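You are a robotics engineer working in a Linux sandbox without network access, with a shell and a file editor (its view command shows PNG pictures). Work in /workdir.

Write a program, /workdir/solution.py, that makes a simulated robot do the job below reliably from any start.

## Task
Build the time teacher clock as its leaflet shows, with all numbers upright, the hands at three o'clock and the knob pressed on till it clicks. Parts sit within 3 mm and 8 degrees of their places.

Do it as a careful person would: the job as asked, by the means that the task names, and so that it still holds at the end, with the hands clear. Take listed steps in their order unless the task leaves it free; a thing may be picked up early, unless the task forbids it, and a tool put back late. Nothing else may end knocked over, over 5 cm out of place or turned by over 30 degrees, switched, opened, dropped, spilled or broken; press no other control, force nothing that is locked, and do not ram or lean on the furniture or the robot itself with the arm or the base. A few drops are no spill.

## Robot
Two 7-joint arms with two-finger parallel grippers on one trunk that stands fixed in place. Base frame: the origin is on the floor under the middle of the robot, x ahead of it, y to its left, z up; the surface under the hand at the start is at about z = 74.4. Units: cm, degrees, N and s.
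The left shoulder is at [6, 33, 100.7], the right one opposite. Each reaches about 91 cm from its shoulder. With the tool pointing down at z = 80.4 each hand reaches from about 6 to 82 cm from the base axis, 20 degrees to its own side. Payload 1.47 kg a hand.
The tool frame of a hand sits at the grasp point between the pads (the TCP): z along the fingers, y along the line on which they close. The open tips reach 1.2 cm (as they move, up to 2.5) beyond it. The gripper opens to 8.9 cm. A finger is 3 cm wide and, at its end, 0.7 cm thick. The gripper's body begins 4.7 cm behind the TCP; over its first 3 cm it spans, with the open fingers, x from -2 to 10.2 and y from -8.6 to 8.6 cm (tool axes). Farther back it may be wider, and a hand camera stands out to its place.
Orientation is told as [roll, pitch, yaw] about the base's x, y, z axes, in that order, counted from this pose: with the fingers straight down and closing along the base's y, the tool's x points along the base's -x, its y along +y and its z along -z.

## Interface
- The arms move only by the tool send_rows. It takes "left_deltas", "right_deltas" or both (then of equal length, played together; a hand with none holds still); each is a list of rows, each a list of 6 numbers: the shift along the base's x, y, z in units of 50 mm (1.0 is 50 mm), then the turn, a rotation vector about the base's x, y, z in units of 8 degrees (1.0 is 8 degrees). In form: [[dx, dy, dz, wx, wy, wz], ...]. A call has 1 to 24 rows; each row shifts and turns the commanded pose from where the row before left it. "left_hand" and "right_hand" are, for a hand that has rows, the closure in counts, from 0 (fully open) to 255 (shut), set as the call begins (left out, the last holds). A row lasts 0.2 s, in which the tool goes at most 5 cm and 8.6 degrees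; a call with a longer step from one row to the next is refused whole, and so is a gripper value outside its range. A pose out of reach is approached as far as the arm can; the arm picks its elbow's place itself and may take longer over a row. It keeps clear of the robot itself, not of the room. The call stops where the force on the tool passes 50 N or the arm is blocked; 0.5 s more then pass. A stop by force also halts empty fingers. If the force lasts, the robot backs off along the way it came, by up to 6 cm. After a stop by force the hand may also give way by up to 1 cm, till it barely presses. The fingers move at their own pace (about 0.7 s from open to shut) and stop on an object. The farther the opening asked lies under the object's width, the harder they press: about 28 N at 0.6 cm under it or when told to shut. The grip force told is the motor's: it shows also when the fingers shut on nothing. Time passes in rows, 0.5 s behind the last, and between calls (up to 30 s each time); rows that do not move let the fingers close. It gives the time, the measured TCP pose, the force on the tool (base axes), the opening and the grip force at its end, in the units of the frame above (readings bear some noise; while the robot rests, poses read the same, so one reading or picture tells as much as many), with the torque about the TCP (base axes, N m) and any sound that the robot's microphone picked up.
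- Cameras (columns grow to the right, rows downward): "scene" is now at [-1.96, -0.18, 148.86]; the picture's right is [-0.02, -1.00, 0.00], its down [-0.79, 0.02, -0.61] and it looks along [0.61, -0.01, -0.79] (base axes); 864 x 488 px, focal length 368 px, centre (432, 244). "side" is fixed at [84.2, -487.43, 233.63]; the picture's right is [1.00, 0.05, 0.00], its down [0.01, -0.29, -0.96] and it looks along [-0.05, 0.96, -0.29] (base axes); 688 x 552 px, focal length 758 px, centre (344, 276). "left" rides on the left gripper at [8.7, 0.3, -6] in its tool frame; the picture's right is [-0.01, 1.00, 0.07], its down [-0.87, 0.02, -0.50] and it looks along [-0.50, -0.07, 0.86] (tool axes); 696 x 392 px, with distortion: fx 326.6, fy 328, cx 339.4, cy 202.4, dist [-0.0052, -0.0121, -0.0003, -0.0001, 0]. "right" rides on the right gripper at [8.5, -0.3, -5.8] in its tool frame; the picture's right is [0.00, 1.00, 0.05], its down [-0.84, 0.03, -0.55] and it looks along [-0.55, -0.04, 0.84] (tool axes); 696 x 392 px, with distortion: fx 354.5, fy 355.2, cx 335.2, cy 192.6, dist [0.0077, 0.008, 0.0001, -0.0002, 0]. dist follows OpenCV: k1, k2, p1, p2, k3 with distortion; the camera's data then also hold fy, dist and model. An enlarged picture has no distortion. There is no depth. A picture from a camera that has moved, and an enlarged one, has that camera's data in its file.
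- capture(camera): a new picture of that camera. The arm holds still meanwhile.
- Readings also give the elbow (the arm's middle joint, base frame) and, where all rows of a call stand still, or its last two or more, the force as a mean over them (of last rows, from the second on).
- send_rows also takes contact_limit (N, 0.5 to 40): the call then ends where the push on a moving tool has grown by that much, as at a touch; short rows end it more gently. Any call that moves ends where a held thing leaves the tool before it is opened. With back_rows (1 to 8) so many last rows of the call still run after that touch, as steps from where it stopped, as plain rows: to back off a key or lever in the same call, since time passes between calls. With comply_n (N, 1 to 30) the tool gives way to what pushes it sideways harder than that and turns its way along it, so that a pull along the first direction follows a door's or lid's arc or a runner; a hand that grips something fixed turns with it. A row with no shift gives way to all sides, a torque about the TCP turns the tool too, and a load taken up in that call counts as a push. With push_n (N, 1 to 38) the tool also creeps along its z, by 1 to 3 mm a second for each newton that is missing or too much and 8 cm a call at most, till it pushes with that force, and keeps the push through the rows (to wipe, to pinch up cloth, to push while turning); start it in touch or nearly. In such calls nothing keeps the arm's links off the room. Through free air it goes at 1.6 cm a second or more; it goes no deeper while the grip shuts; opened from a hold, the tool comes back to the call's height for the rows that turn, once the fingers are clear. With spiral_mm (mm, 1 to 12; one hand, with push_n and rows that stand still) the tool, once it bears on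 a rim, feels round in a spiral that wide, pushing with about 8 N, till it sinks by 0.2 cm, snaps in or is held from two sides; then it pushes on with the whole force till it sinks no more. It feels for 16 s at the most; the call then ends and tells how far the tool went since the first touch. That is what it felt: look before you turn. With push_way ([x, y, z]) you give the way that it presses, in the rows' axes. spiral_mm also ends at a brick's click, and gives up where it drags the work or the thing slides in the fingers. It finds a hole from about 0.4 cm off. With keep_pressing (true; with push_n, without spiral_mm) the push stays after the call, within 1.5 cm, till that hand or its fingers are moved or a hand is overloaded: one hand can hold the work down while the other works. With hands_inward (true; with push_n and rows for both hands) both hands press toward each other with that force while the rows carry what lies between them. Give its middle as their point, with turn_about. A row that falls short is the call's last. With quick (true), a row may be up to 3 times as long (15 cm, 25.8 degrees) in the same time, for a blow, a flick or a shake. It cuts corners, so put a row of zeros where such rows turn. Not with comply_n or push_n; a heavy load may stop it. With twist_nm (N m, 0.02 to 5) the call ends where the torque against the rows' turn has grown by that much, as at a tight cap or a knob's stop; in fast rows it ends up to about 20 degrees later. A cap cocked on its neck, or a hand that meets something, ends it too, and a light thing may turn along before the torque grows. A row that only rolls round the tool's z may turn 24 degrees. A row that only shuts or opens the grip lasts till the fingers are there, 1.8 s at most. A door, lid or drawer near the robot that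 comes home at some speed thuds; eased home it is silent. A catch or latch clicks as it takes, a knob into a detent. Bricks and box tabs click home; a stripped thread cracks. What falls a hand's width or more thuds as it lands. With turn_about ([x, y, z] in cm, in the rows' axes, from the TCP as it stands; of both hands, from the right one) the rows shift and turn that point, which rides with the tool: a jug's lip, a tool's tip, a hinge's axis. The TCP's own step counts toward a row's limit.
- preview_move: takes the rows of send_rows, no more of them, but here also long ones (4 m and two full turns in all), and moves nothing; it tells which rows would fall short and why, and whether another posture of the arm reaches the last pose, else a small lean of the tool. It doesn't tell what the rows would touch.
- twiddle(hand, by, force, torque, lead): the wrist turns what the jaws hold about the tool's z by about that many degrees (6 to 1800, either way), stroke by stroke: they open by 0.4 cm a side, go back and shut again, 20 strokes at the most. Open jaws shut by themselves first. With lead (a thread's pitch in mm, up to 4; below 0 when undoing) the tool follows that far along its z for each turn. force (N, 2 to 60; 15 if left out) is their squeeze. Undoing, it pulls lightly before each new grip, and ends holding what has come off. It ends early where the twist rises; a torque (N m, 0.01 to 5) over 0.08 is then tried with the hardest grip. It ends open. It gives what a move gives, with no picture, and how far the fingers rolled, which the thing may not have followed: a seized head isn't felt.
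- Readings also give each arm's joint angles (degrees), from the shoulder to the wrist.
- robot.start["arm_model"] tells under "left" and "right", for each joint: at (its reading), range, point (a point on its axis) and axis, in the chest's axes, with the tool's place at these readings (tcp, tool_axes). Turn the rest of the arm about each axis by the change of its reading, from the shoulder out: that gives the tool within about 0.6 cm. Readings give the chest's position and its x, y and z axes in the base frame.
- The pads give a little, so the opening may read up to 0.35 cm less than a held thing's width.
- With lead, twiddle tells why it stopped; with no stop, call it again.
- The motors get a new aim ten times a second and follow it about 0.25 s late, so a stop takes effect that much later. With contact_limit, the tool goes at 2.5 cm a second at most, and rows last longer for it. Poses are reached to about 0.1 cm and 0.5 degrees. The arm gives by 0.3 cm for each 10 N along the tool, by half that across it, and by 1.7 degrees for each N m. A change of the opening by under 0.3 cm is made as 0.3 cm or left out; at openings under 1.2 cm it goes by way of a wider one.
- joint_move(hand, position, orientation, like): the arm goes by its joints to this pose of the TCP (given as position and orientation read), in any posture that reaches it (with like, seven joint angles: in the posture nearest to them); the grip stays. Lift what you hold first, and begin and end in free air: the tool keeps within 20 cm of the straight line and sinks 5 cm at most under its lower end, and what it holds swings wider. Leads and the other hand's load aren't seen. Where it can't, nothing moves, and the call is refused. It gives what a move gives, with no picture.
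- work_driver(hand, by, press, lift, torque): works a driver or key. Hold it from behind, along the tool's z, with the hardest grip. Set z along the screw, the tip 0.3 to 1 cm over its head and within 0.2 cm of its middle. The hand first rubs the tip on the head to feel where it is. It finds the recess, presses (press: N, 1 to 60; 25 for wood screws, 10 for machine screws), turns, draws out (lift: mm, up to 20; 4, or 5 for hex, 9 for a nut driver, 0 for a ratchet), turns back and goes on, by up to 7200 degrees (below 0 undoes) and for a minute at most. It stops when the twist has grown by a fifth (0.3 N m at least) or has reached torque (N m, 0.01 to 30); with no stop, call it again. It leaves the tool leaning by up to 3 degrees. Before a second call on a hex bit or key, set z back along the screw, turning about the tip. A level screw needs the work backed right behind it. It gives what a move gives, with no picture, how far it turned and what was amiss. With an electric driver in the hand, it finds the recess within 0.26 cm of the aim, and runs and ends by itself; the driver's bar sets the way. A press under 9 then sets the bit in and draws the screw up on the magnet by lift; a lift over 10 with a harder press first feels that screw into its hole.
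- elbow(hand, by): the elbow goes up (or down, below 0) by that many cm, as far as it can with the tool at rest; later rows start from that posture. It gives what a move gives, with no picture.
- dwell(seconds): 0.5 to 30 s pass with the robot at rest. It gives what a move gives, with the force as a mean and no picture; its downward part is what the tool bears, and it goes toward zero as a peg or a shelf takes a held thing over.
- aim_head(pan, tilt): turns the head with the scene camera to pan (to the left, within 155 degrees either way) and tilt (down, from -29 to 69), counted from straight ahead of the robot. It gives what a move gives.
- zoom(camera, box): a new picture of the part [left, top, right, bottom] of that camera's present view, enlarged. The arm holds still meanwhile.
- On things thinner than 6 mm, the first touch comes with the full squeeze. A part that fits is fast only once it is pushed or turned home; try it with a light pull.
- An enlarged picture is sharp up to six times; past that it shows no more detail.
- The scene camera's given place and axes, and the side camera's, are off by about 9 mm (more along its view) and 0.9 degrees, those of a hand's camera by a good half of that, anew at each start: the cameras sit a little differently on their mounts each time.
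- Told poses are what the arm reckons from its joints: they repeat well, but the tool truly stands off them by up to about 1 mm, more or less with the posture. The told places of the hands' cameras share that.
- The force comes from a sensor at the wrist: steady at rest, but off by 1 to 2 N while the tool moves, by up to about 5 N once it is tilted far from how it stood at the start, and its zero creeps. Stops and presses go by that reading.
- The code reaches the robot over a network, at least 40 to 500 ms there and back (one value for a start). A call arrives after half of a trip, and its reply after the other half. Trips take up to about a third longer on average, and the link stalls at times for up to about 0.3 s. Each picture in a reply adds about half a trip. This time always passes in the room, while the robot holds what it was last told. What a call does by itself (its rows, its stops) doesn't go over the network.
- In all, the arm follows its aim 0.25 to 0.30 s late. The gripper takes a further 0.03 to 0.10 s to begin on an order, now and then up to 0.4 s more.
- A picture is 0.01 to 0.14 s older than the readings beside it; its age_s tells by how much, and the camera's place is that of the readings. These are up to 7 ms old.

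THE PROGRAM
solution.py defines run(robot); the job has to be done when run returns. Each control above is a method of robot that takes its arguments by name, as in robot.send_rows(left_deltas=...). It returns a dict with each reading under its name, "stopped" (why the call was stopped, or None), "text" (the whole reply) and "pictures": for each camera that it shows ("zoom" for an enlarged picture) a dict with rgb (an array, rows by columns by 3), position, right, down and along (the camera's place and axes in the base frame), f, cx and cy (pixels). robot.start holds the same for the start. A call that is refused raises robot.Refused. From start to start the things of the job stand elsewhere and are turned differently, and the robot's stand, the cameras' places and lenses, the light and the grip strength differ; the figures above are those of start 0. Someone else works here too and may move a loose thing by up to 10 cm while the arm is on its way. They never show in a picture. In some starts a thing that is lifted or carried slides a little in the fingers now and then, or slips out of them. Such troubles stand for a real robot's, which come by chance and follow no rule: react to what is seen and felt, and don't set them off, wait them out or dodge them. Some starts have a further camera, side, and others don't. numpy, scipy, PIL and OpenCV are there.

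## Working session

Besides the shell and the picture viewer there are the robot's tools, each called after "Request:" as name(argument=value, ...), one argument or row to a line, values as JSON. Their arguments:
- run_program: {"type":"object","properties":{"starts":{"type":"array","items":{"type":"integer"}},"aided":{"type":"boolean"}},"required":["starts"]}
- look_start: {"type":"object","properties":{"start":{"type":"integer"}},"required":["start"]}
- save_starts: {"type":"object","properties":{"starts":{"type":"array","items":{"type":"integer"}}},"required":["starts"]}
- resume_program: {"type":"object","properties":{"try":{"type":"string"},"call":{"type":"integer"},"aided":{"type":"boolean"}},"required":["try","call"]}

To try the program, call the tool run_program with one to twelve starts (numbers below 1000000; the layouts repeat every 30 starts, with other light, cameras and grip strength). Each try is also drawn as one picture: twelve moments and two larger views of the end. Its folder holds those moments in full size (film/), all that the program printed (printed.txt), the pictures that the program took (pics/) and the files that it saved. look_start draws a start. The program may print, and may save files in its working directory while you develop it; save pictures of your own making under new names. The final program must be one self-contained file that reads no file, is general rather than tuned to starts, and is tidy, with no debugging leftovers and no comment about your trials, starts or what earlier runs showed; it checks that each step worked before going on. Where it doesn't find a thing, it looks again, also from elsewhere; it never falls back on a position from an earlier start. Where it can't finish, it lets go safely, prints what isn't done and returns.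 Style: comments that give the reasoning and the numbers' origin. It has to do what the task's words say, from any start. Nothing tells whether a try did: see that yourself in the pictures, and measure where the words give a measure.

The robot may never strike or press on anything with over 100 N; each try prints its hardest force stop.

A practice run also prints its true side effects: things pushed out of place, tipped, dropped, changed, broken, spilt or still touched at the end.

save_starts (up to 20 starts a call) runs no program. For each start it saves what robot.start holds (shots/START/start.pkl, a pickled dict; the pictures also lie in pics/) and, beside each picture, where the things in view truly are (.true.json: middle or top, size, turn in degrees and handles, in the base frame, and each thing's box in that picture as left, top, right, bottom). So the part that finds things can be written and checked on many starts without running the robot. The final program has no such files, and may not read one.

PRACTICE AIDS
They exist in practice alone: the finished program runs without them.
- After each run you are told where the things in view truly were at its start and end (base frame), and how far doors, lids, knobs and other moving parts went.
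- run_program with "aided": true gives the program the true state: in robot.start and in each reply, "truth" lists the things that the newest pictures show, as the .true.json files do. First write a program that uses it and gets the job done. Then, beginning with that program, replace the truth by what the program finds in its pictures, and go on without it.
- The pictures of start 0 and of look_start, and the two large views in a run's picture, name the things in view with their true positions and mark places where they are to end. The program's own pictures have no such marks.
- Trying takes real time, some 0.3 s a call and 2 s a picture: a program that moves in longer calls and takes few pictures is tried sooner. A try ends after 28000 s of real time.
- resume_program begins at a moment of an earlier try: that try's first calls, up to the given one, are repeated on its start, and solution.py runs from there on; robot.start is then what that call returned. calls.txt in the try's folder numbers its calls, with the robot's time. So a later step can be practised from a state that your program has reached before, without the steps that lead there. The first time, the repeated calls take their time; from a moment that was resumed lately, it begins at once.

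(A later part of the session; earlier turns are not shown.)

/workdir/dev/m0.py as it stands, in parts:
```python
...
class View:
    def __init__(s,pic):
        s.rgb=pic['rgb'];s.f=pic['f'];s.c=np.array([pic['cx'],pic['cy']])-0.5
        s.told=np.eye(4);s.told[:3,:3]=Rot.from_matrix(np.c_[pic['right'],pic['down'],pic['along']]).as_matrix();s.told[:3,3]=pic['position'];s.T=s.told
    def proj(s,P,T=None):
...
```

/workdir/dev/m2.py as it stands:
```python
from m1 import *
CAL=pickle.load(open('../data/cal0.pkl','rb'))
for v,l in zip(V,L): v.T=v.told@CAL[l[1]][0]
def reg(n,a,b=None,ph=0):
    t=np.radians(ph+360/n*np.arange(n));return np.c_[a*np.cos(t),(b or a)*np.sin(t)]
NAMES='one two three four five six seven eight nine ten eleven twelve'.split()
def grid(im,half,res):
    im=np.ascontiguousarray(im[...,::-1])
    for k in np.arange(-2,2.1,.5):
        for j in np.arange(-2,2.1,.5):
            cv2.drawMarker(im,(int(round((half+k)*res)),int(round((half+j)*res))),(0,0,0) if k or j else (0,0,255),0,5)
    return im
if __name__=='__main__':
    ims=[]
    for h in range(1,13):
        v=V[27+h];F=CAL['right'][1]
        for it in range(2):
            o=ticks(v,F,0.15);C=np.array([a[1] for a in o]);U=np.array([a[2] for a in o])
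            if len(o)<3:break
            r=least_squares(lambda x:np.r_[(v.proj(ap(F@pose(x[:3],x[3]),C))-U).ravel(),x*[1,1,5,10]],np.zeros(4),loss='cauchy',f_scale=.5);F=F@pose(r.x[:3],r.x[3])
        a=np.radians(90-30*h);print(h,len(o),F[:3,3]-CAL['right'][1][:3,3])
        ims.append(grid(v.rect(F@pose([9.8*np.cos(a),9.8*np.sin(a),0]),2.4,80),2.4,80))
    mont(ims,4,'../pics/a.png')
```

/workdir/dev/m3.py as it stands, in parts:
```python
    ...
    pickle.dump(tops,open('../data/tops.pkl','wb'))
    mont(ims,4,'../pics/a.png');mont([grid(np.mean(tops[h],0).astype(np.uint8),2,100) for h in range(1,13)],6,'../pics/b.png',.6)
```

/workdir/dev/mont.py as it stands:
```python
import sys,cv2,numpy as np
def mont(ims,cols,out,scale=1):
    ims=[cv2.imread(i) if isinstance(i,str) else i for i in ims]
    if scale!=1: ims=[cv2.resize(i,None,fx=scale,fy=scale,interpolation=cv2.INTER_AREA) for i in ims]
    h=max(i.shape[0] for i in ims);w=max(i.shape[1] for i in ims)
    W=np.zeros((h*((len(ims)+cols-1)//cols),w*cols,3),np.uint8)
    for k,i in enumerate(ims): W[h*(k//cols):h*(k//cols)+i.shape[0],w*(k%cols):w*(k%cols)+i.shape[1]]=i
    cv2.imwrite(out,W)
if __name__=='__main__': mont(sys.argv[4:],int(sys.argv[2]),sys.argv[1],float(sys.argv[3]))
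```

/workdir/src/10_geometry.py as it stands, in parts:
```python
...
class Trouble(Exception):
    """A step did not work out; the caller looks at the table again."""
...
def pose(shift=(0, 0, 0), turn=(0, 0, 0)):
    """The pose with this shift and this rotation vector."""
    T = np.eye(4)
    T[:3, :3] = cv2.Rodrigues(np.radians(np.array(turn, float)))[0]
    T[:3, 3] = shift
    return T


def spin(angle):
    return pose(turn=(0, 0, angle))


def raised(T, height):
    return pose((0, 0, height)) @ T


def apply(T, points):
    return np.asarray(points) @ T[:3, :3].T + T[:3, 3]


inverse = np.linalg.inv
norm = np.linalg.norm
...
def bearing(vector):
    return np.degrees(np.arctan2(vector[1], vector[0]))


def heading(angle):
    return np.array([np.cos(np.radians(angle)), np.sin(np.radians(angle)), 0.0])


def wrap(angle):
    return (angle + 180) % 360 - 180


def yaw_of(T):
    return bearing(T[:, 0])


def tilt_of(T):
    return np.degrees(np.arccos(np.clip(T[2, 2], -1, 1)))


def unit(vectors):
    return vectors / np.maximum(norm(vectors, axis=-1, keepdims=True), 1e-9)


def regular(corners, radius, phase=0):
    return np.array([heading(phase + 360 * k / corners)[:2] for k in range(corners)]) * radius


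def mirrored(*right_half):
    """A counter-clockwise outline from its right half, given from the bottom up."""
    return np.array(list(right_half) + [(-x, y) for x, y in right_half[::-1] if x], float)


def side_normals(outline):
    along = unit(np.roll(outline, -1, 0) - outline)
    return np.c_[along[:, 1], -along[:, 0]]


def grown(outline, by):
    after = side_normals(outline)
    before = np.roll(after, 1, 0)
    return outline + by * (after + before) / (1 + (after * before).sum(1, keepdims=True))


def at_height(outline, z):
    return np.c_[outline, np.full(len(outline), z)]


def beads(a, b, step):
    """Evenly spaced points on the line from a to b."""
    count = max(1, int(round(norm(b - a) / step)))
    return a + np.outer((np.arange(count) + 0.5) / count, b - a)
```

View /workdir/pics/a.png

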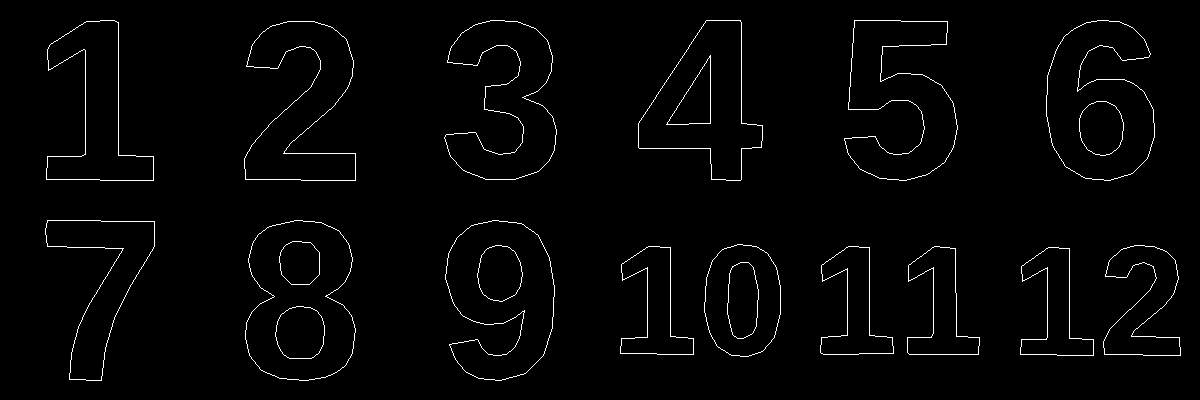

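```bash
cd /workdir; cat > src/20_parts_head.py <<'E'
# --------------------------------------------------------------------------
# The toy. Its sizes were measured in rectified close-ups of the hand cameras.
# The face's frame lies on its top, at the pin: x to the 3, y to the 12.
# A part's frame lies under its middle (a hand's: under its bore), with y up
# the numeral or along the blade.
# --------------------------------------------------------------------------

FACE_RADIUS, FACE_THICKNESS = 12.8, 2.0
POCKET_CIRCLE, POCKET_DEPTH = 9.8, 0.8
PIN_RADIUS, PIN_HEIGHT = 0.4, 3.2
TICK_CIRCLE = 7.15                                  # where all ticks end
HOUR_TICK, MINUTE_TICK = (0.95, 0.16), (0.45, 0.06)  # length, width
BLOCK_HEIGHT, HUB_HEIGHT, HUB_RADIUS = 2.2, 1.0, 1.2

# The numerals' outlines in 0.1 mm, with the ink on the left; "/" parts the loops.
E
cp data/numerals.txt src/21_numerals.py
cat > src/22_parts.py <<'E'


class Solid:
    """A convex piece of a part, given as level rings of (outline, height)."""

    def __init__(self, *rings):
        self.corners = np.vstack([at_height(*ring) for ring in rings])
        self.top = at_height(*rings[-1])
        hull = ConvexHull(self.corners)
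        rows = []
        for i, neighbours in enumerate(hull.neighbors):
            for j in neighbours[neighbours > i]:
                first, second = hull.equations[[i, j], :3]
                a, b = self.corners[np.intersect1d(hull.simplices[i], hull.simplices[j])]
                if first @ second < 0.9999 and norm(b - a) > 0.22:
                    rows += [(p, unit(b - a), first, second) for p in beads(a, b, 0.12)]
        self.edges = np.array(rows)

    def silhouette(self, eye):
        """Point, tangent and outward direction of the edges that outline it for this eye."""
        point, tangent, first, second = self.edges.transpose(1, 0, 2)
        sight = unit(eye - point)
        seen = (first * sight).sum(1) * (second * sight).sum(1) < 0
        outward = np.cross(tangent, sight)
        outward *= np.sign((outward * (first + second)).sum(1, keepdims=True))
        return np.stack([point, tangent, outward], 1)[seen]


class Part:
    """A loose part: its shape, its paint, where it belongs and how jaws can hold it."""

    def __init__(self, name, kind, paint, solids, marks, home, pinches):
        self.name, self.kind, self.paint = name, kind, np.array(paint, np.float32)
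        self.solids, self.marks, self.home, self.pinches = solids, marks, home, pinches
        self.corners = np.vstack([solid.corners for solid in solids])
        self.height = self.corners[:, 2].max()
        self.radius = norm(self.corners[:, :2], axis=1).max()
        self.middle = np.array([0, 0, self.height / 2])
        self.mark_edges = np.array([
            (p, unit(b - a), np.cross((0, 0, 1), unit(b - a)))
            for loop in marks for a, b in zip(loop, np.roll(loop, -1, 0))
            for p in beads(a, b, 0.1)]).reshape(-1, 3, 3)


@dataclass
class Pinch:
    """A level line across a part on which the jaws can close."""
    angle: float        # of the line, in the part's frame
    centre: np.ndarray  # midway between the two contacts
    width: float
    cost: float         # grows as the contacts give less hold against turning


def pinches_of(outline):
    """A jaw lies on a side; the other must bear opposite that side, or the prism twists."""
    found = []
    for a, b, normal in zip(outline, np.roll(outline, -1, 0), side_normals(outline)):
        along, depth = unit(b - a), outline @ normal
        opposite = outline[depth < depth.min() + 0.04] @ along
        first, last = max(opposite.min(), a @ along), min(opposite.max(), b @ along)
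        middle = (first + last) / 2
        lever = min(middle - a @ along, b @ along - middle)
        angle = bearing(normal) % 180
        if lever > 0.27 and all(abs(wrap(2 * (angle - p.angle))) > 6 for p in found):
            centre = middle * along + (depth.max() + depth.min()) / 2 * normal
            cost = (0.6 if last - first < 0.2 else 0) + 2 * max(0, 0.8 - lever)
            found.append(Pinch(angle, centre, np.ptp(depth), cost))
    return found


def block(hour, paint, outline):
    narrow = grown(outline, -0.1)       # both ends have a 1 mm chamfer
    prism = Solid((narrow, 0), (outline, 0.1), (outline, BLOCK_HEIGHT - 0.1),
                  (narrow, BLOCK_HEIGHT))
    loops = [np.array([pair.split(",") for pair in loop.split()], float) / 100
             for loop in NUMERALS[hour].split("/")]
    home = pose(POCKET_CIRCLE * heading(90 - 30 * hour) - (0, 0, POCKET_DEPTH))
    part = Part(f"number {hour} block", "block", paint, [prism],
                [at_height(loop, BLOCK_HEIGHT) for loop in loops], home, pinches_of(outline))
    part.outline = outline
    return part


def clock_hand(name, paint, length, level, hour):
    hub = regular(32, HUB_RADIUS)
    blade = mirrored((0.55, 1.0), (0.75, length - 1.4), (0, length))
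    solids = [Solid((hub, 0), (hub, HUB_HEIGHT)), Solid((blade, 0), (blade, 0.5))]
    bore = at_height(regular(24, 0.45)[::-1], HUB_HEIGHT)
    # Turned by more than 20 degrees, a 3 cm wide jaw on the hub would meet the blade.
    pinches = [Pinch(angle, np.zeros(2), 2 * HUB_RADIUS, abs(angle) / 20) for angle in (0, -12, 12)]
    return Part(name, "hand", paint, solids, [bore],
                pose((0, 0, level * HUB_HEIGHT), (0, 0, -30 * hour)), pinches)


def centre_knob(paint):
    rim = regular(24, HUB_RADIUS)
    cap = Solid((rim, 0), (rim, 1.6), (regular(24, 1.0), 1.9))
    pinches = [Pinch(angle, np.zeros(2), 2 * HUB_RADIUS, 0) for angle in range(0, 180, 15)]
    return Part("centre knob", "knob", paint, [cap], [], pose((0, 0, 2 * HUB_HEIGHT)), pinches)


RED, BLUE, GREEN, YELLOW = (195, 48, 45), (52, 82, 165), (65, 140, 75), (225, 195, 40)
BLOCKS = [
    block(1, (240, 130, 45), mirrored((1.4, -1.2), (1.7, -0.7), (0.3, 1.7))),
    block(2, BLUE, mirrored((1.35, -1.35), (1.35, 1.35))),
    block(3, GREEN, regular(5, 1.75, 90)),
    block(4, (225, 145, 168), regular(12, (1.85, 1.25), 15)),
    block(5, (105, 55, 145), regular(4, (1.6, 1.9))),
    block(6, RED, regular(6, 1.7)),
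    block(7, (45, 135, 142), mirrored((1.7, -1.2), (1.0, 1.2))),
    block(8, YELLOW, regular(8, 1.65, 22.5)),
    block(9, (130, 85, 60), mirrored((1.05, -1.65), (1.05, 1.65))),
    block(10, GREEN, mirrored((1.6, -1.25), (1.6, -0.05), (1.22, 0.85), (0.5, 1.25))),
    block(11, BLUE, np.array([(-1.75, -1.2), (1.0, -1.2), (1.75, 1.2), (-1.0, 1.2)])),
    block(12, RED, mirrored((0, -1.8), (1.45, -0.6), (1.45, 1.4))),
]
# Three o'clock: the short hand lies lowest and points at the 3, the long one at the 12.
HANDS = [clock_hand("short hand", RED, 4.6, 0, 3), clock_hand("long hand", BLUE, 6.8, 1, 0)]
KNOB = centre_knob(YELLOW)
PARTS = BLOCKS + HANDS + [KNOB]         # in the order of the leaflet's steps 2 to 8


E
cat > src/30_vision.py <<'E'
# --------------------------------------------------------------------------
# Seeing the parts
# --------------------------------------------------------------------------

class View:
    """A picture without distortion, and the pose of the camera that took it."""

    def __init__(self, rgb, focal, centre, camera):
        self.rgb, self.focal, self.centre, self.camera = rgb, focal, centre, camera

    @classmethod
    def of(cls, picture):
        camera = pose(picture["position"])
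        axes = np.c_[picture["right"], picture["down"], picture["along"]]
        camera[:3, :3] = Rotation.from_matrix(axes).as_matrix()
        centre = np.array([picture["cx"], picture["cy"]]) - 0.5     # as a pixel's index
        return cls(picture["rgb"], picture["f"], centre, camera)

    @property
    def eye(self):
        return self.camera[:3, 3]

    @property
    def size(self):
        return np.array(self.rgb.shape[1::-1])

    def seen_from(self, camera):
        return View(self.rgb, self.focal, self.centre, camera)

    def project(self, points):
        local = (points - self.eye) @ self.camera[:3, :3]
        return self.focal * local[..., :2] / np.maximum(local[..., 2:], 0.5) + self.centre

    def on_level(self, pixels, z):
        """Where the sight lines through these pixels meet the level plane at z."""
        flat = (np.asarray(pixels) - self.centre) / self.focal
        rays = flat @ self.camera[:3, :2].T + self.camera[:3, 2]
        return self.eye + rays * (z - self.eye[2]) / np.minimum(rays[..., 2:], -0.05)

    def shows(self, points, margin=0):
        pixels = self.project(points)
        return ((pixels >= margin) & (pixels <= self.size - 1 - margin)).all(-1)

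    def pixels_per_cm(self, point):
        return self.focal / max((point - self.eye) @ self.camera[:3, 2], 1.0)

    def around(self, point, radius, detail):
        """The part of the view about a point, with at most `detail` pixels per cm."""
        scale = self.pixels_per_cm(point)
        reach = 1.3 * radius * scale        # things stretch toward a wide lens's rim
        low = np.clip(self.project(point) - reach, 0, self.size - 40).astype(int)
        high = np.clip(self.project(point) + reach, low + 40, self.size).astype(int)
        shrink = min(1.0, detail / scale)
        rgb = cv2.resize(self.rgb[low[1]:high[1], low[0]:high[0]].astype(np.float32), None,
                         fx=shrink, fy=shrink, interpolation=cv2.INTER_AREA)
        return View(rgb, self.focal * shrink, (self.centre - low + 0.5) * shrink - 0.5, self.camera)

    def fill(self, loops, convex=False):
        """The share of each pixel that these loops of points cover."""
        mask = np.zeros(4 * self.size[::-1], np.uint8)
        shapes = [np.round(self.project(loop) * 4 + 1.5).astype(np.int32) for loop in loops]
        for group in [[cv2.convexHull(shape)] for shape in shapes] if convex else [shapes]:
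            cv2.fillPoly(mask, group, 255)
        return cv2.resize(mask, self.size, interpolation=cv2.INTER_AREA) / np.float32(255)


def sample(image, pixels):
    return cv2.remap(image, np.asarray(pixels, np.float32), None, cv2.INTER_LINEAR,
                     borderMode=cv2.BORDER_REPLICATE)


def blur(image, sigma):
    return cv2.GaussianBlur(np.asarray(image, np.float32), (0, 0), sigma)


def level_grid(centre, half, step):
    """Points of a level square; rows go along y and columns along x."""
    steps = np.arange(-round(half / step), round(half / step) + 1) * step
    x, y = np.meshgrid(steps, steps)
    return np.dstack([x, y, 0 * x]) + centre


def peaks(scores, least, apart, most):
    """Row and column of the highest separate peaks."""
    scores, found = scores.copy(), []
    while len(found) < most and scores.max() > least:
        row, column = np.unravel_index(scores.argmax(), scores.shape)
        found.append((row, column))
        cv2.circle(scores, (int(column), int(row)), apart, least, -1)
    return found


def tint(rgb):
    """Colour without brightness, so shade does not count; the 10 calms the darks' grain."""
    lifted = np.asarray(rgb, np.float32) + 10
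    return lifted / lifted.sum(-1, keepdims=True) - np.float32(1 / 3)


def likeness(rgb, paint):
    """About 1 for this paint, 0 for grey, and less for other hues."""
    colour, wanted = tint(rgb), tint(paint)
    share = colour @ wanted / (wanted @ wanted)
    astray = norm(colour - share[..., None] * wanted, axis=-1) / norm(wanted)
    return np.maximum(np.minimum(share, 1.1) - astray, -0.1).astype(np.float32)


def correlation(a, b):
    a, b = a - a.mean(), b - b.mean()
    return float(a @ b / (norm(a) * norm(b) + 1e-9))


def paint_in(view, part, T):
    """The part's paint as this camera shows it in this light."""
    top = level_grid((0, 0, part.height), 0.9, 0.1)
    colours = sample(view.rgb, view.project(apply(T, top))).reshape(-1, 3)
    alike = likeness(colours, part.paint)
    seen = np.median(colours[alike >= np.median(alike)], axis=0)
    return seen if likeness(seen, part.paint) > 0.2 else part.paint


@dataclass
class Sighting:
    pose: np.ndarray
    score: float        # 0 to 1: how well outline and numeral agree with the picture


SURE = 0.6              # a wrong part or turn scores under 0.5, the right one about 0.9
# How far a fit may stray, as standard deviations of shift and turn in base axes.
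LYING = (3, 3, 0.03, 0.01, 0.01, 40)
IN_JAWS = (1, 1, 0.3, 8, 8, 15)


def match(view, part, guess, slack, reach=0.5):
    """Pulls the part's model onto its edges in the picture, from up to `reach` cm off."""
    middle = apply(guess, part.middle)
    if not view.shows(middle):
        return Sighting(guess, 0.0)
    view = view.around(middle, part.radius + 1 + reach, 70)
    scale = view.pixels_per_cm(middle)
    smooth = blur(view.rgb, 0.7)
    paint = paint_in(view, part, guess)
    # The outline is an edge in tint; a numeral's is one in brightness. The ink is black on
    # yellow and white on the rest, and a bore is darker than its hub.
    dark_marks = part.kind == "hand" or tuple(part.paint) == YELLOW
    unmarked = smooth.mean(2) / (paint.mean() if dark_marks else -90.0)
    layers = np.dstack([likeness(smooth, paint), unmarked]).astype(np.float32)

    def placed(x):
        return pose(middle + x[:3], x[3:]) @ pose(-middle) @ guess

    def offsets(T, span):
        """How far each bead of the model lies from the clearest edge across it."""
        eye = apply(inverse(T), view.eye)
        edges = [solid.silhouette(eye) for solid in part.solids]
        if len(edges) == 2:             # where hub and blade overlap there is no outline
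            for i, other in enumerate(part.solids[::-1]):
                cover = blur(view.fill([apply(T, other.corners)], True), 1)
                edges[i] = edges[i][sample(cover, view.project(apply(T, edges[i][:, :1])))[:, 0] < 0.1]
        layer = np.repeat([0, 1], [sum(map(len, edges)), len(part.mark_edges)])
        point, tangent, outward = np.vstack(edges + [part.mark_edges]).transpose(1, 0, 2)
        pixel = view.project(apply(T, point))
        across = unit(view.project(apply(T, point + 0.01 * tangent)) - pixel)[:, ::-1] * (1, -1)
        out = view.project(apply(T, point + 0.01 * outward)) - pixel
        across *= np.sign((across * out).sum(1, keepdims=True))
        steps = np.arange(-round(3 * span) - 3, round(3 * span) + 4) / 3
        lines = sample(layers, pixel[:, None] + steps[:, None] * across[:, None])
        lines = lines[np.arange(len(point)), :, layer]
        drop = lines[:, :-6] - lines[:, 6:]
        best = (drop * (1 - 0.4 * (steps[3:-3] / span) ** 2)).argmax(1)
        clear = np.clip(drop[np.arange(len(point)), best] / 0.08 - 0.3, 0, 1)
        shown = view.shows(apply(T, point), 2)
        return point, pixel, across, steps[3 + best], clear * shown, (layer == 0)

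    x, slack = np.zeros(6), np.array(slack, float)
    for narrowing in (1, 0.7, 0.5, 0.3, 0.2, 0.1, 0.05):
        span = max(2.5, 0.06 * scale, reach * narrowing * scale)
        point, pixel, across, off, clear, _ = offsets(placed(x), span)
        slopes = np.array([((view.project(apply(placed(x + 0.001 * e), point)) - pixel)
                            * across).sum(1) / 0.001 for e in np.eye(6)]).T
        step = np.zeros(6)
        for tolerance in (span, span / 2, span / 3, span / 4):
            # Neighbouring beads err together, so each counts as good to 1 mm only.
            weight = clear / (1 + ((off - slopes @ step) / tolerance) ** 2) / (0.1 * scale) ** 2
            step = np.linalg.solve(slopes.T * weight @ slopes + np.diag(slack ** -2),
                                   slopes.T @ (weight * off) - x / slack ** 2)
        x += step

    T, near = placed(x), max(1.5, 0.05 * scale)
    _, _, _, off, clear, outline = offsets(T, 2.5 * near)
    score = float(np.mean((clear * (abs(off) <= near))[outline]))
    if part.kind == "block":
        top = view.fill([apply(T, part.solids[0].top * (0.9, 0.9, 1))]) > 0.99
        ink = blur(view.fill([apply(T, loop) for loop in part.marks]), 1.1)
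        agreement = max(0.0, correlation(ink[top], -unmarked[top])) if top.any() else 0.0
        score = score ** 0.5 * agreement ** 2
    return Sighting(T, score)


def turns_at(view, part, point):
    """The likeliest poses of a part that stands upright within about 1.5 cm of a point."""
    small = view.around(point + part.middle, part.radius + 2, 9)
    alike = likeness(small.rgb, paint_in(view, part, pose(point)))
    rim = max(2, min(round(1.5 * small.pixels_per_cm(point)), small.size.min() // 4))
    alike = cv2.copyMakeBorder(alike, rim, rim, rim, rim, cv2.BORDER_REPLICATE)
    scores, poses = [], []
    for angle in [0] if part.kind == "knob" else range(0, 360, 9):
        T = pose(point, (0, 0, angle))
        body = small.fill([apply(T, solid.corners) for solid in part.solids], True)
        model = body - small.fill([apply(T, loop) for loop in part.marks])
        model -= blur(model, 4)         # only edges count, not what lies far around
        fit = cv2.matchTemplate(alike, model / (norm(model) + 1e-6), cv2.TM_CCORR)
        shift = np.array(np.unravel_index(fit.argmax(), fit.shape))[::-1] - rim
        top = small.project(point + (0, 0, part.height)) + shift
        T[:2, 3] = small.on_level(top, point[2] + part.height)[:2]
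        scores.append(fit.max())
        poses.append(T)
    scores = np.array(scores)
    summit = (scores >= np.roll(scores, 1)) & (scores >= np.roll(scores, -1))
    return [poses[i] for i in np.argsort(-scores) if summit[i]][:4]


def sightings(view, part, centre, radius, allowed=None, slack=LYING):
    """Where the part may stand upright on the level of `centre`, best first."""
    grid = level_grid(centre + part.middle, radius, 0.2)
    alike = likeness(blur(sample(view.rgb, view.project(grid)), 0.8), part.paint)
    spots = (blur(alike, 3.5) - blur(alike, 12)) * view.shows(grid)     # blobs 2 to 3 cm wide
    if allowed is not None:
        spots *= allowed(grid)
    found = [max((match(view, part, T, slack) for T in turns_at(view, part, grid[at] - part.middle)),
                 key=lambda s: s.score) for at in peaks(spots, 0.05, 10, 7)]
    return sorted(found, key=lambda s: -s.score)


E
cat > dev/lib.py <<'E'
import glob,pickle,json,sys,time
sys.path.insert(0,'/workdir/dev')
from mont import mont
for f in sorted(glob.glob('/workdir/src/[1-8]*.py')): exec(compile(open(f).read(),f,'exec'))
np.set_printoptions(suppress=True,linewidth=200,precision=3)
TN=[f'number {n} block' for n in 'one two three four five six seven eight nine ten eleven twelve'.split()]+['short clock hand','long clock hand','centre knob']
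BYN=dict(zip(TN,PARTS))
def true_pose(t):
    T=pose(t['centre'][:2]+[t['foot_top_z'][0]],(0,0,t['yaw']))
    if 'hand' in t['name']: T=T@pose((0,1.2-t['size'][1]/2,0))
    if 'face' in t['name']: T=raised(T,2)
    return T
def truth(s):
    d={}
    for f in glob.glob(f'/workdir/shots/{s}/pics/*.true.json'):
        for t in json.load(open(f))['things']: d[t['name']]=t
    return d
def load(fn):
    j=json.load(open(fn[:-3]+'json'));j['rgb']=cv2.imread(fn)[...,::-1].copy();return View.of(j)
def draw(v,part,T,size=260):
    w=v.around(apply(T,part.middle),part.radius+.5,1000);k=size/max(w.size)
    im=cv2.resize(w.rgb,None,fx=k,fy=k,interpolation=cv2.INTER_LINEAR)[...,::-1].astype(np.uint8).copy()
    E=np.vstack([s.silhouette(apply(inverse(T),v.eye)) for s in part.solids]+[part.mark_edges])
    for u in (w.project(apply(T,E[:,0]))+.5)*k-.5: cv2.circle(im,tuple(np.round(u).astype(int).tolist()),0,(0,255,0))
    return im
E
cd dev; python3 - <<'E'
import m3,pickle
pickle.dump([(n,v.rgb,v.f,v.c,v.T,t,z) for n,v,t,z in m3.ALL],open('../data/close.pkl','wb'))
E
cat > t_close.py <<'E'
from lib import *
ims=[];tops={}
for n,rgb,f,c,C,t,z in pickle.load(open('../data/close.pkl','rb')):
    v=View(rgb,f,c,C);p=BYN[n];T=true_pose(t);T[2,3]=z;t0=time.time()
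    S=sightings(v,p,T[:3,3],2.5);s=S[0];dt=time.time()-t0
    a=match(v,p,s.pose,(3,3,3,.01,.01,40));b=match(v,p,s.pose,IN_JAWS)
    print(p.name[:12],len(S),f'{dt:.2f}s {s.score:.2f}',s.pose[:3,3]-T[:3,3],round(wrap(yaw_of(s.pose)-t['yaw']),1),f'| {a.score:.2f} z{a.pose[2,3]-z:.3f} | z{b.pose[2,3]-z:.3f} tilt{tilt_of(b.pose):.1f}')
    ims.append(draw(v,p,a.pose))
    if p.kind=='block': tops.setdefault(PARTS.index(p)+1,[]).append(sample(rgb,v.project(apply(a.pose,level_grid((0,0,2.2),2,.01)[::-1]))))
mont([np.mean(tops[h],0).astype(np.uint8)[...,::-1] for h in range(1,13)],6,'../pics/b.png',.6)
pickle.dump(tops,open('../data/tops2.pkl','wb'))
E
python3 t_close.py; python3 -c "
from lib import *
for p in BLOCKS: print(p.name,[(round(q.angle),round(float(q.width),2),round(float(q.cost),1)) for q in p.pinches])"
```

```text
[-0.205 -0.11  -0.346  0.522  0.015 -0.263  0.106 -0.035 -0.019 -0.241] 0.2830463814084181
number 1 blo 2 0.24s 0.81 [0.146 0.185 0.002] 0.6 | 0.80 z0.044 | z0.070 tilt3.9
number 1 blo 3 0.41s 0.89 [0.097 0.237 0.004] 0.9 | 0.89 z0.066 | z-0.281 tilt7.3
number 2 blo 2 0.29s 0.85 [ 0.124 -0.02  -0.003] -0.2 | 0.93 z-0.104 | z-0.013 tilt2.5
number 2 blo 2 0.28s 0.83 [ 0.038  0.008 -0.002] -0.1 | 0.83 z-0.022 | z-0.063 tilt2.9
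number 5 blo 1 0.14s 0.96 [-0.029  0.011 -0.001] 0.1 | 0.96 z-0.013 | z-0.159 tilt7.0
number 9 blo 2 0.27s 0.76 [ 0.152 -0.026 -0.002] -0.1 | 0.77 z-0.043 | z0.003 tilt2.0
number 9 blo 2 0.27s 0.95 [ 0.04   0.    -0.001] 0.1 | 0.94 z-0.012 | z-0.036 tilt0.7
number 12 bl 3 0.37s 0.94 [ 0.153  0.162 -0.005] 0.2 | 0.96 z-0.106 | z-0.073 tilt1.7
number 12 bl 3 0.41s 0.79 [ 0.075  0.168 -0.002] 0.1 | 0.79 z-0.035 | z-0.265 tilt15.6
long hand 2 0.43s 0.99 [ 0.104 -0.055  0.003] 0.2 | 1.00 z0.070 | z0.067 tilt1.5
long hand 2 0.41s 0.78 [ 0.018 -0.062  0.003] 0.0 | 0.78 z0.032 | z-0.199 tilt11.9
centre knob 1 0.02s 0.91 [ 0.088 -0.032 -0.004] -20.0 | 0.89 z-0.232 | z-0.145 tilt1.0
centre knob 1 0.02s 0.67 [-0.037  0.049 -0.003] -31.4 | 0.89 z-0.450 | z-0.201 tilt5.3
number 3 blo 1 0.12s 0.97 [ 0.02   0.008 -0.003] -0.3 | 0.96 z-0.068 | z-0.055 tilt2.3
number 3 blo 2 0.25s 0.96 [ 0.01   0.053 -0.004] 0.1 | 0.89 z-0.112 | z-0.122 tilt1.2
number 4 blo 2 0.15s 0.91 [ 0.117 -0.175 -0.004] -0.4 | 0.91 z-0.097 | z-0.081 tilt1.1
number 4 blo 2 0.14s 0.96 [ 0.103 -0.161 -0.004] -1.1 | 0.94 z-0.104 | z-0.113 tilt1.0
number 6 blo 2 0.24s 0.86 [-0.029 -0.212 -0.007] 0.9 | 0.93 z-0.289 | z-0.259 tilt0.9
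number 6 blo 3 0.36s 0.92 [ 0.079 -0.125 -0.   ] 0.0 | 0.92 z-0.005 | z-0.035 tilt0.9
number 7 blo 2 0.25s 0.97 [ 0.134 -0.055 -0.   ] -0.6 | 0.97 z0.002 | z0.005 tilt2.6
number 7 blo 2 0.26s 0.98 [ 0.091 -0.102 -0.004] -0.4 | 0.97 z-0.060 | z-0.067 tilt0.5
number 10 bl 1 0.13s 0.91 [ 0.094 -0.022 -0.003] -0.0 | 0.89 z-0.140 | z-0.096 tilt6.2
number 10 bl 2 0.26s 0.81 [ 0.065 -0.016 -0.005] -0.5 | 0.81 z-0.194 | z-0.188 tilt2.3
number 11 bl 2 0.27s 0.94 [ 0.065 -0.05   0.002] -0.3 | 0.94 z0.023 | z-0.017 tilt1.6
short hand 2 0.38s 1.00 [ 0.055 -0.193 -0.001] -0.4 | 1.00 z-0.029 | z-0.000 tilt0.8
short hand 2 0.39s 0.96 [ 0.058 -0.158 -0.005] -0.7 | 0.99 z-0.122 | z-0.103 tilt1.0
number 8 blo 1 0.12s 0.98 [-0.045 -0.044  0.004] 0.2 | 0.97 z0.076 | z0.057 tilt1.7
number 8 blo 3 0.39s 0.94 [-0.044 -0.085  0.002] 0.3 | 0.94 z0.028 | z0.011 tilt1.2
number 5 blo 2 0.26s 0.97 [-0.    -0.113 -0.003] 0.3 | 0.96 z-0.068 | z-0.022 tilt0.6
number 5 blo 2 0.27s 0.98 [-0.038 -0.129 -0.003] 0.2 | 0.96 z-0.052 | z-0.051 tilt0.6
number 11 bl 2 0.27s 0.97 [ 0.039 -0.137  0.001] -0.0 | 0.97 z0.016 | z0.001 tilt1.1
number 11 bl 2 0.29s 0.90 [ 0.013 -0.139  0.001] 0.1 | 0.91 z0.025 | z-0.034 tilt4.0
number 6 blo 2 0.26s 0.97 [-0.035 -0.088 -0.   ] 0.4 | 0.97 z0.000 | z-0.014 tilt2.6
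number 6 blo 3 0.41s 0.97 [-0.05  -0.149 -0.003] 0.1 | 0.96 z-0.038 | z-0.049 tilt0.7
short hand 2 0.43s 0.96 [-0.056 -0.089  0.001] 0.5 | 0.96 z0.015 | z0.034 tilt2.3
short hand 2 0.40s 0.96 [-0.116 -0.129 -0.005] -0.2 | 0.99 z-0.087 | z-0.081 tilt0.2
number 1 block [(149, 2.95, 1.0), (30, 2.94, 0.0), (90, 2.9, 1.0)]
number 2 block [(0, 2.7, 0.0), (90, 2.7, 0.0)]
number 3 block [(126, 3.17, 0.6), (18, 3.17, 0.6), (90, 3.17, 0.6), (162, 3.17, 0.6), (54, 3.17, 0.6)]
number 4 block [(90, 2.41, 0.6), (0, 3.57, 1.0)]
number 5 block [(40, 2.45, 0.0), (140, 2.45, 0.0)]
number 6 block [(30, 2.94, 0.0), (90, 2.94, 0.0), (150, 2.94, 0.0)]
number 7 block [(16, 3.26, 0.6), (90, 2.4, 0.0), (164, 3.26, 0.6)]
number 8 block [(45, 3.05, 0.3), (90, 3.05, 0.3), (135, 3.05, 0.3), (0, 3.05, 0.3)]
number 9 block [(0, 2.1, 0.0), (90, 3.3, 0.0)]
number 10 block [(0, 3.2, 0.4), (90, 2.5, 0.6)]
number 11 block [(90, 2.4, 0.0), (163, 2.62, 0.0)]
number 12 block [(130, 3.39, 0.6), (0, 2.9, 0.0), (90, 3.2, 0.6), (50, 3.39, 0.6)]
```

```bash
cd /workdir/dev; python3 - <<'E'
from lib import *
D=pickle.load(open('../data/close.pkl','rb'));ims=[];im2=[]
for i in (1,8,10,12):
    n,rgb,f,c,C,t,z=D[i]
    v=View(rgb,f,c,C);p=BYN[n];T=true_pose(t);T[2,3]=z
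    s=sightings(v,p,T[:3,3],2.5)[0]
    ims.append(draw(v,p,s.pose,380))
    m=likeness(blur(rgb,1),paint_in(v,p,s.pose));im2.append(draw(View(np.dstack([np.clip(m*200+25,0,255)]*3),f,c,C),p,s.pose,380))
mont(ims+im2,4,'../pics/a.png')
E
```

```text
(no output)
```

View /workdir/pics/a.png

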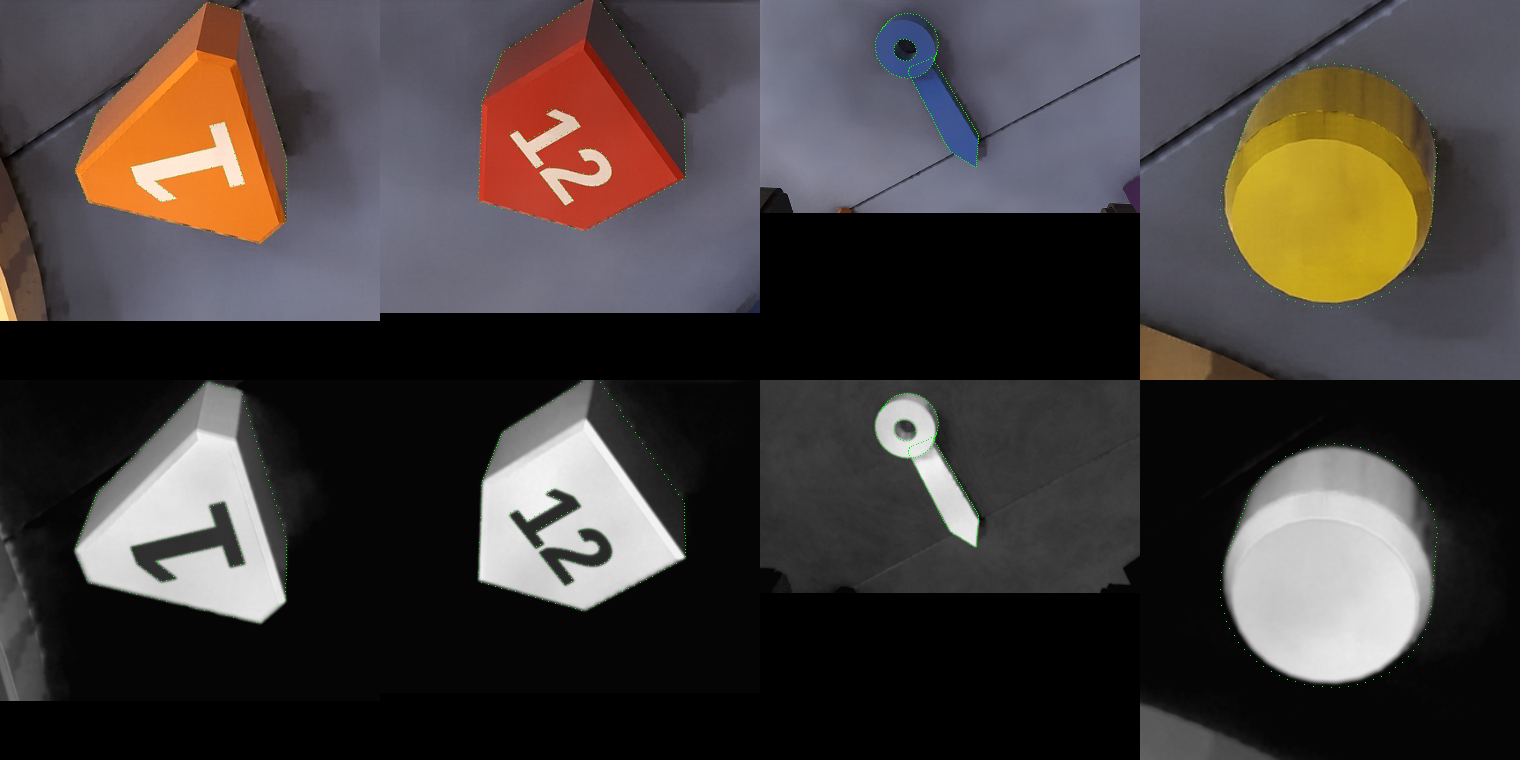

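```bash
cd /workdir; python3 - <<'E'
import re
f='src/22_parts.py';s=open(f).read()
a=s.index('    def silhouette');b=s.index('class Part:')
s=s[:a]+'''    def silhouette(self, eye):
        """Point, tangent and outward direction of the edges that outline it for this eye.

        The varnish mirrors the table where a side is seen at a glancing angle. Such a side
        may not show the paint, so the edges on both of its borders are given.
        """
        point, tangent, first, second = self.edges.transpose(1, 0, 2)
        sight = unit(eye - point)
        a, b = (first * sight).sum(1), (second * sight).sum(1)
        seen = (a * b < 0) | ((a - 0.3) * (b - 0.3) < 0)
        outward = np.cross(tangent, sight)
        away = np.where((a < b)[:, None], first, second)
        outward *= np.sign((outward * away).sum(1, keepdims=True))
        return np.stack([point, tangent, outward], 1)[seen]


'''+s[b:]
s=s.replace("depth.min() + 0.04]","depth.min() + 0.06]")
s=s.replace('''    rim = regular(24, HUB_RADIUS)
    cap = Solid((rim, 0), (rim, 1.6), (regular(24, 1.0), 1.9))''','''    rim, end = regular(24, 1.17), regular(24, 1.02)
    cap = Solid((end, 0), (rim, 0.35), (rim, 1.55), (end, 1.9))''')
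open(f,'w').write(s)
E
cat > src/40_face.py <<'E'
# --------------------------------------------------------------------------
# Seeing the clock face and the room
# --------------------------------------------------------------------------

def warmth(rgb):
    """Above 0 for wood and brick, below for the blue table top."""
    colour = tint(rgb)
    return colour[..., 0] - colour[..., 2]


def disc(radius):
    return cv2.getStructuringElement(cv2.MORPH_ELLIPSE, (2 * radius + 1,) * 2)


def wooden_disc(view, z):
    """The middle of the warm round patch that has the face's size, on the level z."""
    grid = level_grid((58, 0, z), 52, 0.4)
    warm = (warmth(sample(view.rgb, view.project(grid))) > 0.03) & view.shows(grid)
    radius = norm(level_grid(0, FACE_RADIUS + 3, 0.4), axis=2)
    ring = (radius > FACE_RADIUS) & (radius < FACE_RADIUS + 3)
    inside = radius < FACE_RADIUS
    fit = cv2.filter2D(warm.astype(np.float32), -1, inside / inside.sum() - ring / ring.sum())
    if fit.max() < 0.4:
        raise Trouble("the clock face is not in sight")
    return grid[np.unravel_index(fit.argmax(), fit.shape)]


def face_by_pockets(view, face, turns, fitted, reach):
    """The face's pose to about 2 mm, from its rim, its pockets and the parts in them."""
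    step, half = 0.15, FACE_RADIUS + 1
    grid = level_grid(face[:3, 3], half + reach, step)
    rgb, shown = blur(sample(view.rgb, view.project(grid)), 0.7), view.shows(grid)
    top = shown & (norm(grid - face[:3, 3], axis=2) < FACE_RADIUS) & (warmth(rgb) > 0.03)
    if top.sum() < 500:
        return face
    wood = np.median(rgb[top], axis=0)
    bare = np.clip(1.5 - norm(rgb - wood, axis=2) / (0.25 * norm(wood)), 0, 1)
    bare = ((bare - 0.5) * shown * (rgb.sum(2) > 0.25 * wood.sum())).astype(np.float32)
    blank = (norm(level_grid(0, half, step), axis=2) < FACE_RADIUS).astype(np.float32)
    best = (-np.inf, face)
    for turn in turns:
        T, model = face @ spin(turn), blank.copy()
        shapes = [apply(part.home, at_height(part.outline, POCKET_DEPTH)) for part in BLOCKS]
        shapes += [apply(part.home, solid.corners) for part in fitted for solid in part.solids]
        for shape in shapes:
            flat = view.on_level(view.project(apply(T, shape)), face[2, 3]) - face[:3, 3]
            cells = np.round(flat[:, :2] / step).astype(np.int32) + len(model) // 2
            cv2.fillConvexPoly(model, cv2.convexHull(cells), 0)
        fit = cv2.matchTemplate(bare, model, cv2.TM_CCORR)
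        if fit.max() > best[0]:
            row, column = np.array(np.unravel_index(fit.argmax(), fit.shape)) - len(fit) // 2
            best = (fit.max(), pose((column * step, row * step, 0)) @ T)
    return best[1]


def ticks_in(view, face):
    """The printed ticks that show within 3 mm of their places: face points and pixels."""
    shade = blur(np.log(view.rgb.sum(2, dtype=np.float32) + 10), 0.6)
    step, play, points, pixels = 0.025, 12, [], []
    for minute in range(60):
        length, width = MINUTE_TICK if minute % 5 else HOUR_TICK
        out, side = heading(6 * minute), heading(6 * minute + 90)
        middle = out * (TICK_CIRCLE - length / 2)
        cells = round((length / 2 + 0.2) / step) + play
        along, across = np.arange(-cells, cells + 1) * step, np.arange(-10 - play, 11 + play) * step
        patch = apply(face, middle + along[:, None] * out + across[:, None, None] * side)
        if not view.shows(patch[play:-play, play:-play]).all():
            continue
        bar = np.outer(np.clip((width / 2 - abs(across[play:-play])) / step + 0.5, 0, 1),
                       np.clip((length / 2 - abs(along[play:-play])) / step + 0.5, 0, 1))
        bar = blur(-bar, max(0.7, 0.7 / view.pixels_per_cm(patch[0, 0]) / step))
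        fit = cv2.matchTemplate(sample(shade, view.project(patch)), bar, cv2.TM_CCOEFF_NORMED)
        row, column = np.unravel_index(fit.argmax(), fit.shape)
        if fit.max() > 0.65 and 0 < min(row, column) and max(row, column) < 2 * play:
            shift = (out * (column - play + summit(*fit[row, column - 1:column + 2]))
                     + side * (row - play + summit(*fit[row - 1:row + 2, column])))
            points.append(middle)
            pixels.append(view.project(apply(face, middle + step * shift)))
    return np.reshape(points, (-1, 3)), np.reshape(pixels, (-1, 2))


def summit(before, top, after):
    """Where the parabola through three samples peaks, counted from the middle one."""
    return 0.5 * (before - after) / (before - 2 * top + after - 1e-9)


@dataclass
class TickFit:
    pose: np.ndarray
    points: np.ndarray
    pixels: np.ndarray


def face_by_ticks(view, guess, slack):
    """The face's pose to about 0.1 mm, with the ticks that agree; None if too few do."""
    face = guess
    for _ in range(3):
        points, pixels = ticks_in(view, face)
        if len(points) < 8:
            return None

        def misfit(x):
            seen = view.project(apply(guess @ pose(x[:3], x[3:]), points))
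            return np.r_[np.arcsinh(3 * (seen - pixels)).ravel() / 3, x / slack]

        x = least_squares(misfit, np.zeros(6)).x
        face = guess @ pose(x[:3], x[3:])
    near = max(0.8, 0.04 * view.pixels_per_cm(face[:3, 3]))
    good = norm(view.project(apply(face, points)) - pixels, axis=1) < near
    # Minute ticks alone would also agree with a face that is turned by a minute.
    hours = norm(points[good], axis=1) < TICK_CIRCLE - 0.35
    if good.sum() < max(8, 0.75 * len(points)) or hours.sum() < max(2, 0.12 * good.sum()):
        return None
    return TickFit(face, points[good], pixels[good])


class Room:
    """The table top, the wall along its left edge and the leaflet that leans on it."""

    def __init__(self, view, face):
        z = face[2, 3] - FACE_THICKNESS
        rgb = blur(view.rgb, 1)
        ring = face[:3, 3] + at_height(regular(90, FACE_RADIUS + 5), 0)
        table = np.median(sample(rgb, view.project(ring)[None])[0], axis=0)
        gain = rgb.sum(2) / table.sum()
        alike = (norm(tint(rgb) - tint(table), axis=2) < 0.035) & (gain > 0.55) & (gain < 1.4)
        top = self.patch(cv2.morphologyEx(alike.astype(np.uint8), cv2.MORPH_CLOSE, disc(2)))
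        self.top = view.on_level(cv2.convexHull(top)[:, 0], z)[:, :2]

        # The wall is taken to rise from the longest side of the top that faces left.
        sides = np.roll(self.top, -1, 0) - self.top
        inward = side_normals(self.top)
        inward *= np.sign(((self.top.mean(0) - self.top) * inward).sum(1, keepdims=True))
        left = np.argmax(norm(sides, axis=1) * (inward[:, 1] < -0.85))
        self.wall_point, self.wall_normal = self.top[left], inward[left]

        # The leaflet is the large pale patch behind the middle of the table.
        rows, columns = np.indices(gain.shape)
        spots = view.on_level(np.dstack([columns, rows]), z)
        behind = (spots[..., 0] > 55) & (abs(spots[..., 1]) < 0.55 * spots[..., 0])
        white = np.percentile(rgb.min(2)[behind], 97)
        pale = (view.rgb.min(2) > (white + table.min()) / 2 + 5) & behind
        sheet = self.patch(cv2.morphologyEx(pale.astype(np.uint8), cv2.MORPH_CLOSE, disc(2)))[:, 0]
        feet = view.on_level([sheet[np.argmax(sheet @ (way, 0.6))] for way in (-1, 1)], z)
        self.leaflet_width = norm(feet[1] - feet[0])
        self.leaflet = pose(feet.mean(0), (0, 0, bearing(feet[0] - feet[1]) - 90))
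        self.sheet = sheet

    @staticmethod
    def patch(mask):
        mask = cv2.morphologyEx(mask, cv2.MORPH_OPEN, np.ones((3, 3), np.uint8))
        outlines = cv2.findContours(mask, cv2.RETR_EXTERNAL, cv2.CHAIN_APPROX_NONE)[0]
        if not outlines:
            raise Trouble("the table or the leaflet is not in sight")
        return max(outlines, key=cv2.contourArea)


E
cat > dev/t_sv.py <<'E'
from lib import *
ims=[]
for s in [0,2,3,5,6,7,8,9,11,15,16,19]:
    v=load(f'../data/sv{s}.png');full=load(f'../data/full{s}.png');TR=truth(s);t0=time.time()
    F=face_by_pockets(v,pose(wooden_disc(v,76.4)),np.arange(0,360,1.5),[],2.5)
    r=face_by_ticks(v,F,(3,3,3,1,1,10));Ft=true_pose(TR['wooden clock face'])
    print(s,len(r.points),r.pose[:3,3]-Ft[:3,3],round(wrap(yaw_of(r.pose)-yaw_of(Ft)),1),round(tilt_of(r.pose),1),round(time.time()-t0,1))
    v.camera=full.camera=Ft@inverse(r.pose)@v.camera
    R=Room(full,Ft);z=Ft[2,3]-2
    tp=[R.sheet[np.argmax(R.sheet@(w,-1))] for w in(-1,1)]
    h=min(np.arange(15,40,.1),key=lambda h:abs(norm(np.diff(full.on_level(tp,z+h),axis=0))-R.leaflet_width))
    print('   wall y@50',(R.wall_point[1]-(50-R.wall_point[0])*R.wall_normal[0]/R.wall_normal[1]).round(1),bearing(R.wall_normal).round(1),'leaflet',R.leaflet[:2,3],yaw_of(R.leaflet).round(1),R.leaflet_width.round(1),'top',h.round(1),apply(inverse(R.leaflet),full.on_level(tp,z+26.6))[:,:2].ravel().round(1))
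    im=full.rgb[...,::-1].copy();cv2.polylines(im,[full.project(at_height(R.top,z)).astype(np.int32),R.sheet],True,(0,255,0));ims.append(im)
mont(ims,4,'../pics/a.png',.45)
E
cd dev; python3 t_sv.py
```

```text
0 60 [ 0.558 -0.648 -1.291] -0.5 0.3 0.8
   wall y@50 55.5 -94.5 leaflet [ 84.034 -10.986] -3.0 42.2 top 26.0 [ 13.7  20.9  13.4 -20.8]
2 60 [-0.438 -0.436  0.591] 0.3 0.6 0.6
   wall y@50 63.7 -91.9 leaflet [86.67  -3.665] -2.8 42.4 top 25.5 [ 13.3  20.6  13.4 -20.8]
3 60 [ 0.332 -0.301 -1.407] -0.8 0.6 0.7
   wall y@50 69.7 -95.9 leaflet [87.253  6.282] -4.3 41.8 top 26.0 [ 13.7  20.4  13.9 -20.9]
5 57 [ 1.182 -1.538  1.095] -1.1 0.6 0.6
   wall y@50 69.5 -93.2 leaflet [70.887  3.165] 25.1 43.1 top 24.9 [ 32.1   8.5  12.1 -27.9]
6 60 [-0.265  0.027  1.597] -0.7 0.5 0.8
   wall y@50 60.4 -86.3 leaflet [81.86  -2.124] 5.2 42.0 top 26.0 [ 13.6  20.8  14.  -20.6]
7 60 [ 0.641 -0.848 -1.077] -0.6 0.3 0.8
   wall y@50 61.6 -88.4 leaflet [79.033 -7.319] 4.4 42.4 top 25.4 [ 13.4  21.   13.6 -20.4]
8 57 [-1.024  0.817  0.522] -0.5 0.4 0.7
   wall y@50 68.3 -91.0 leaflet [86.194 -4.858] -0.6 41.8 top 26.1 [ 14.3  20.7  14.2 -20.6]
9 60 [ 0.629  1.22  -0.469] -0.5 0.2 0.8
   wall y@50 51.1 -94.5 leaflet [ 82.798 -11.952] -3.6 42.2 top 25.9 [ 13.6  20.7  12.9 -20.9]
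11 54 [-0.426  2.085  0.598] -0.0 0.4 0.7
   wall y@50 54.6 -83.6 leaflet [81.824 -4.939] 6.2 42.4 top 25.4 [ 13.2  20.8  13.2 -20.6]
15 60 [1.129 0.858 1.254] 0.2 0.7 0.8
   wall y@50 54.7 -88.4 leaflet [89.985 -6.824] 22.5 51.1 top 15.0 [ 11.4  19.5  -6.8 -17.5]
16 60 [0.387 0.796 1.609] 0.9 0.2 0.8
   wall y@50 57.7 -93.2 leaflet [ 80.75  -19.065] -3.7 42.4 top 25.8 [ 14.1  20.8  13.6 -20.9]
19 60 [-0.616  0.433  1.428] -0.3 0.2 0.8
   wall y@50 64.9 -84.1 leaflet [83.811 -0.904] 5.5 42.4 top 25.5 [ 12.2  21.2  13.8 -20.2]
```

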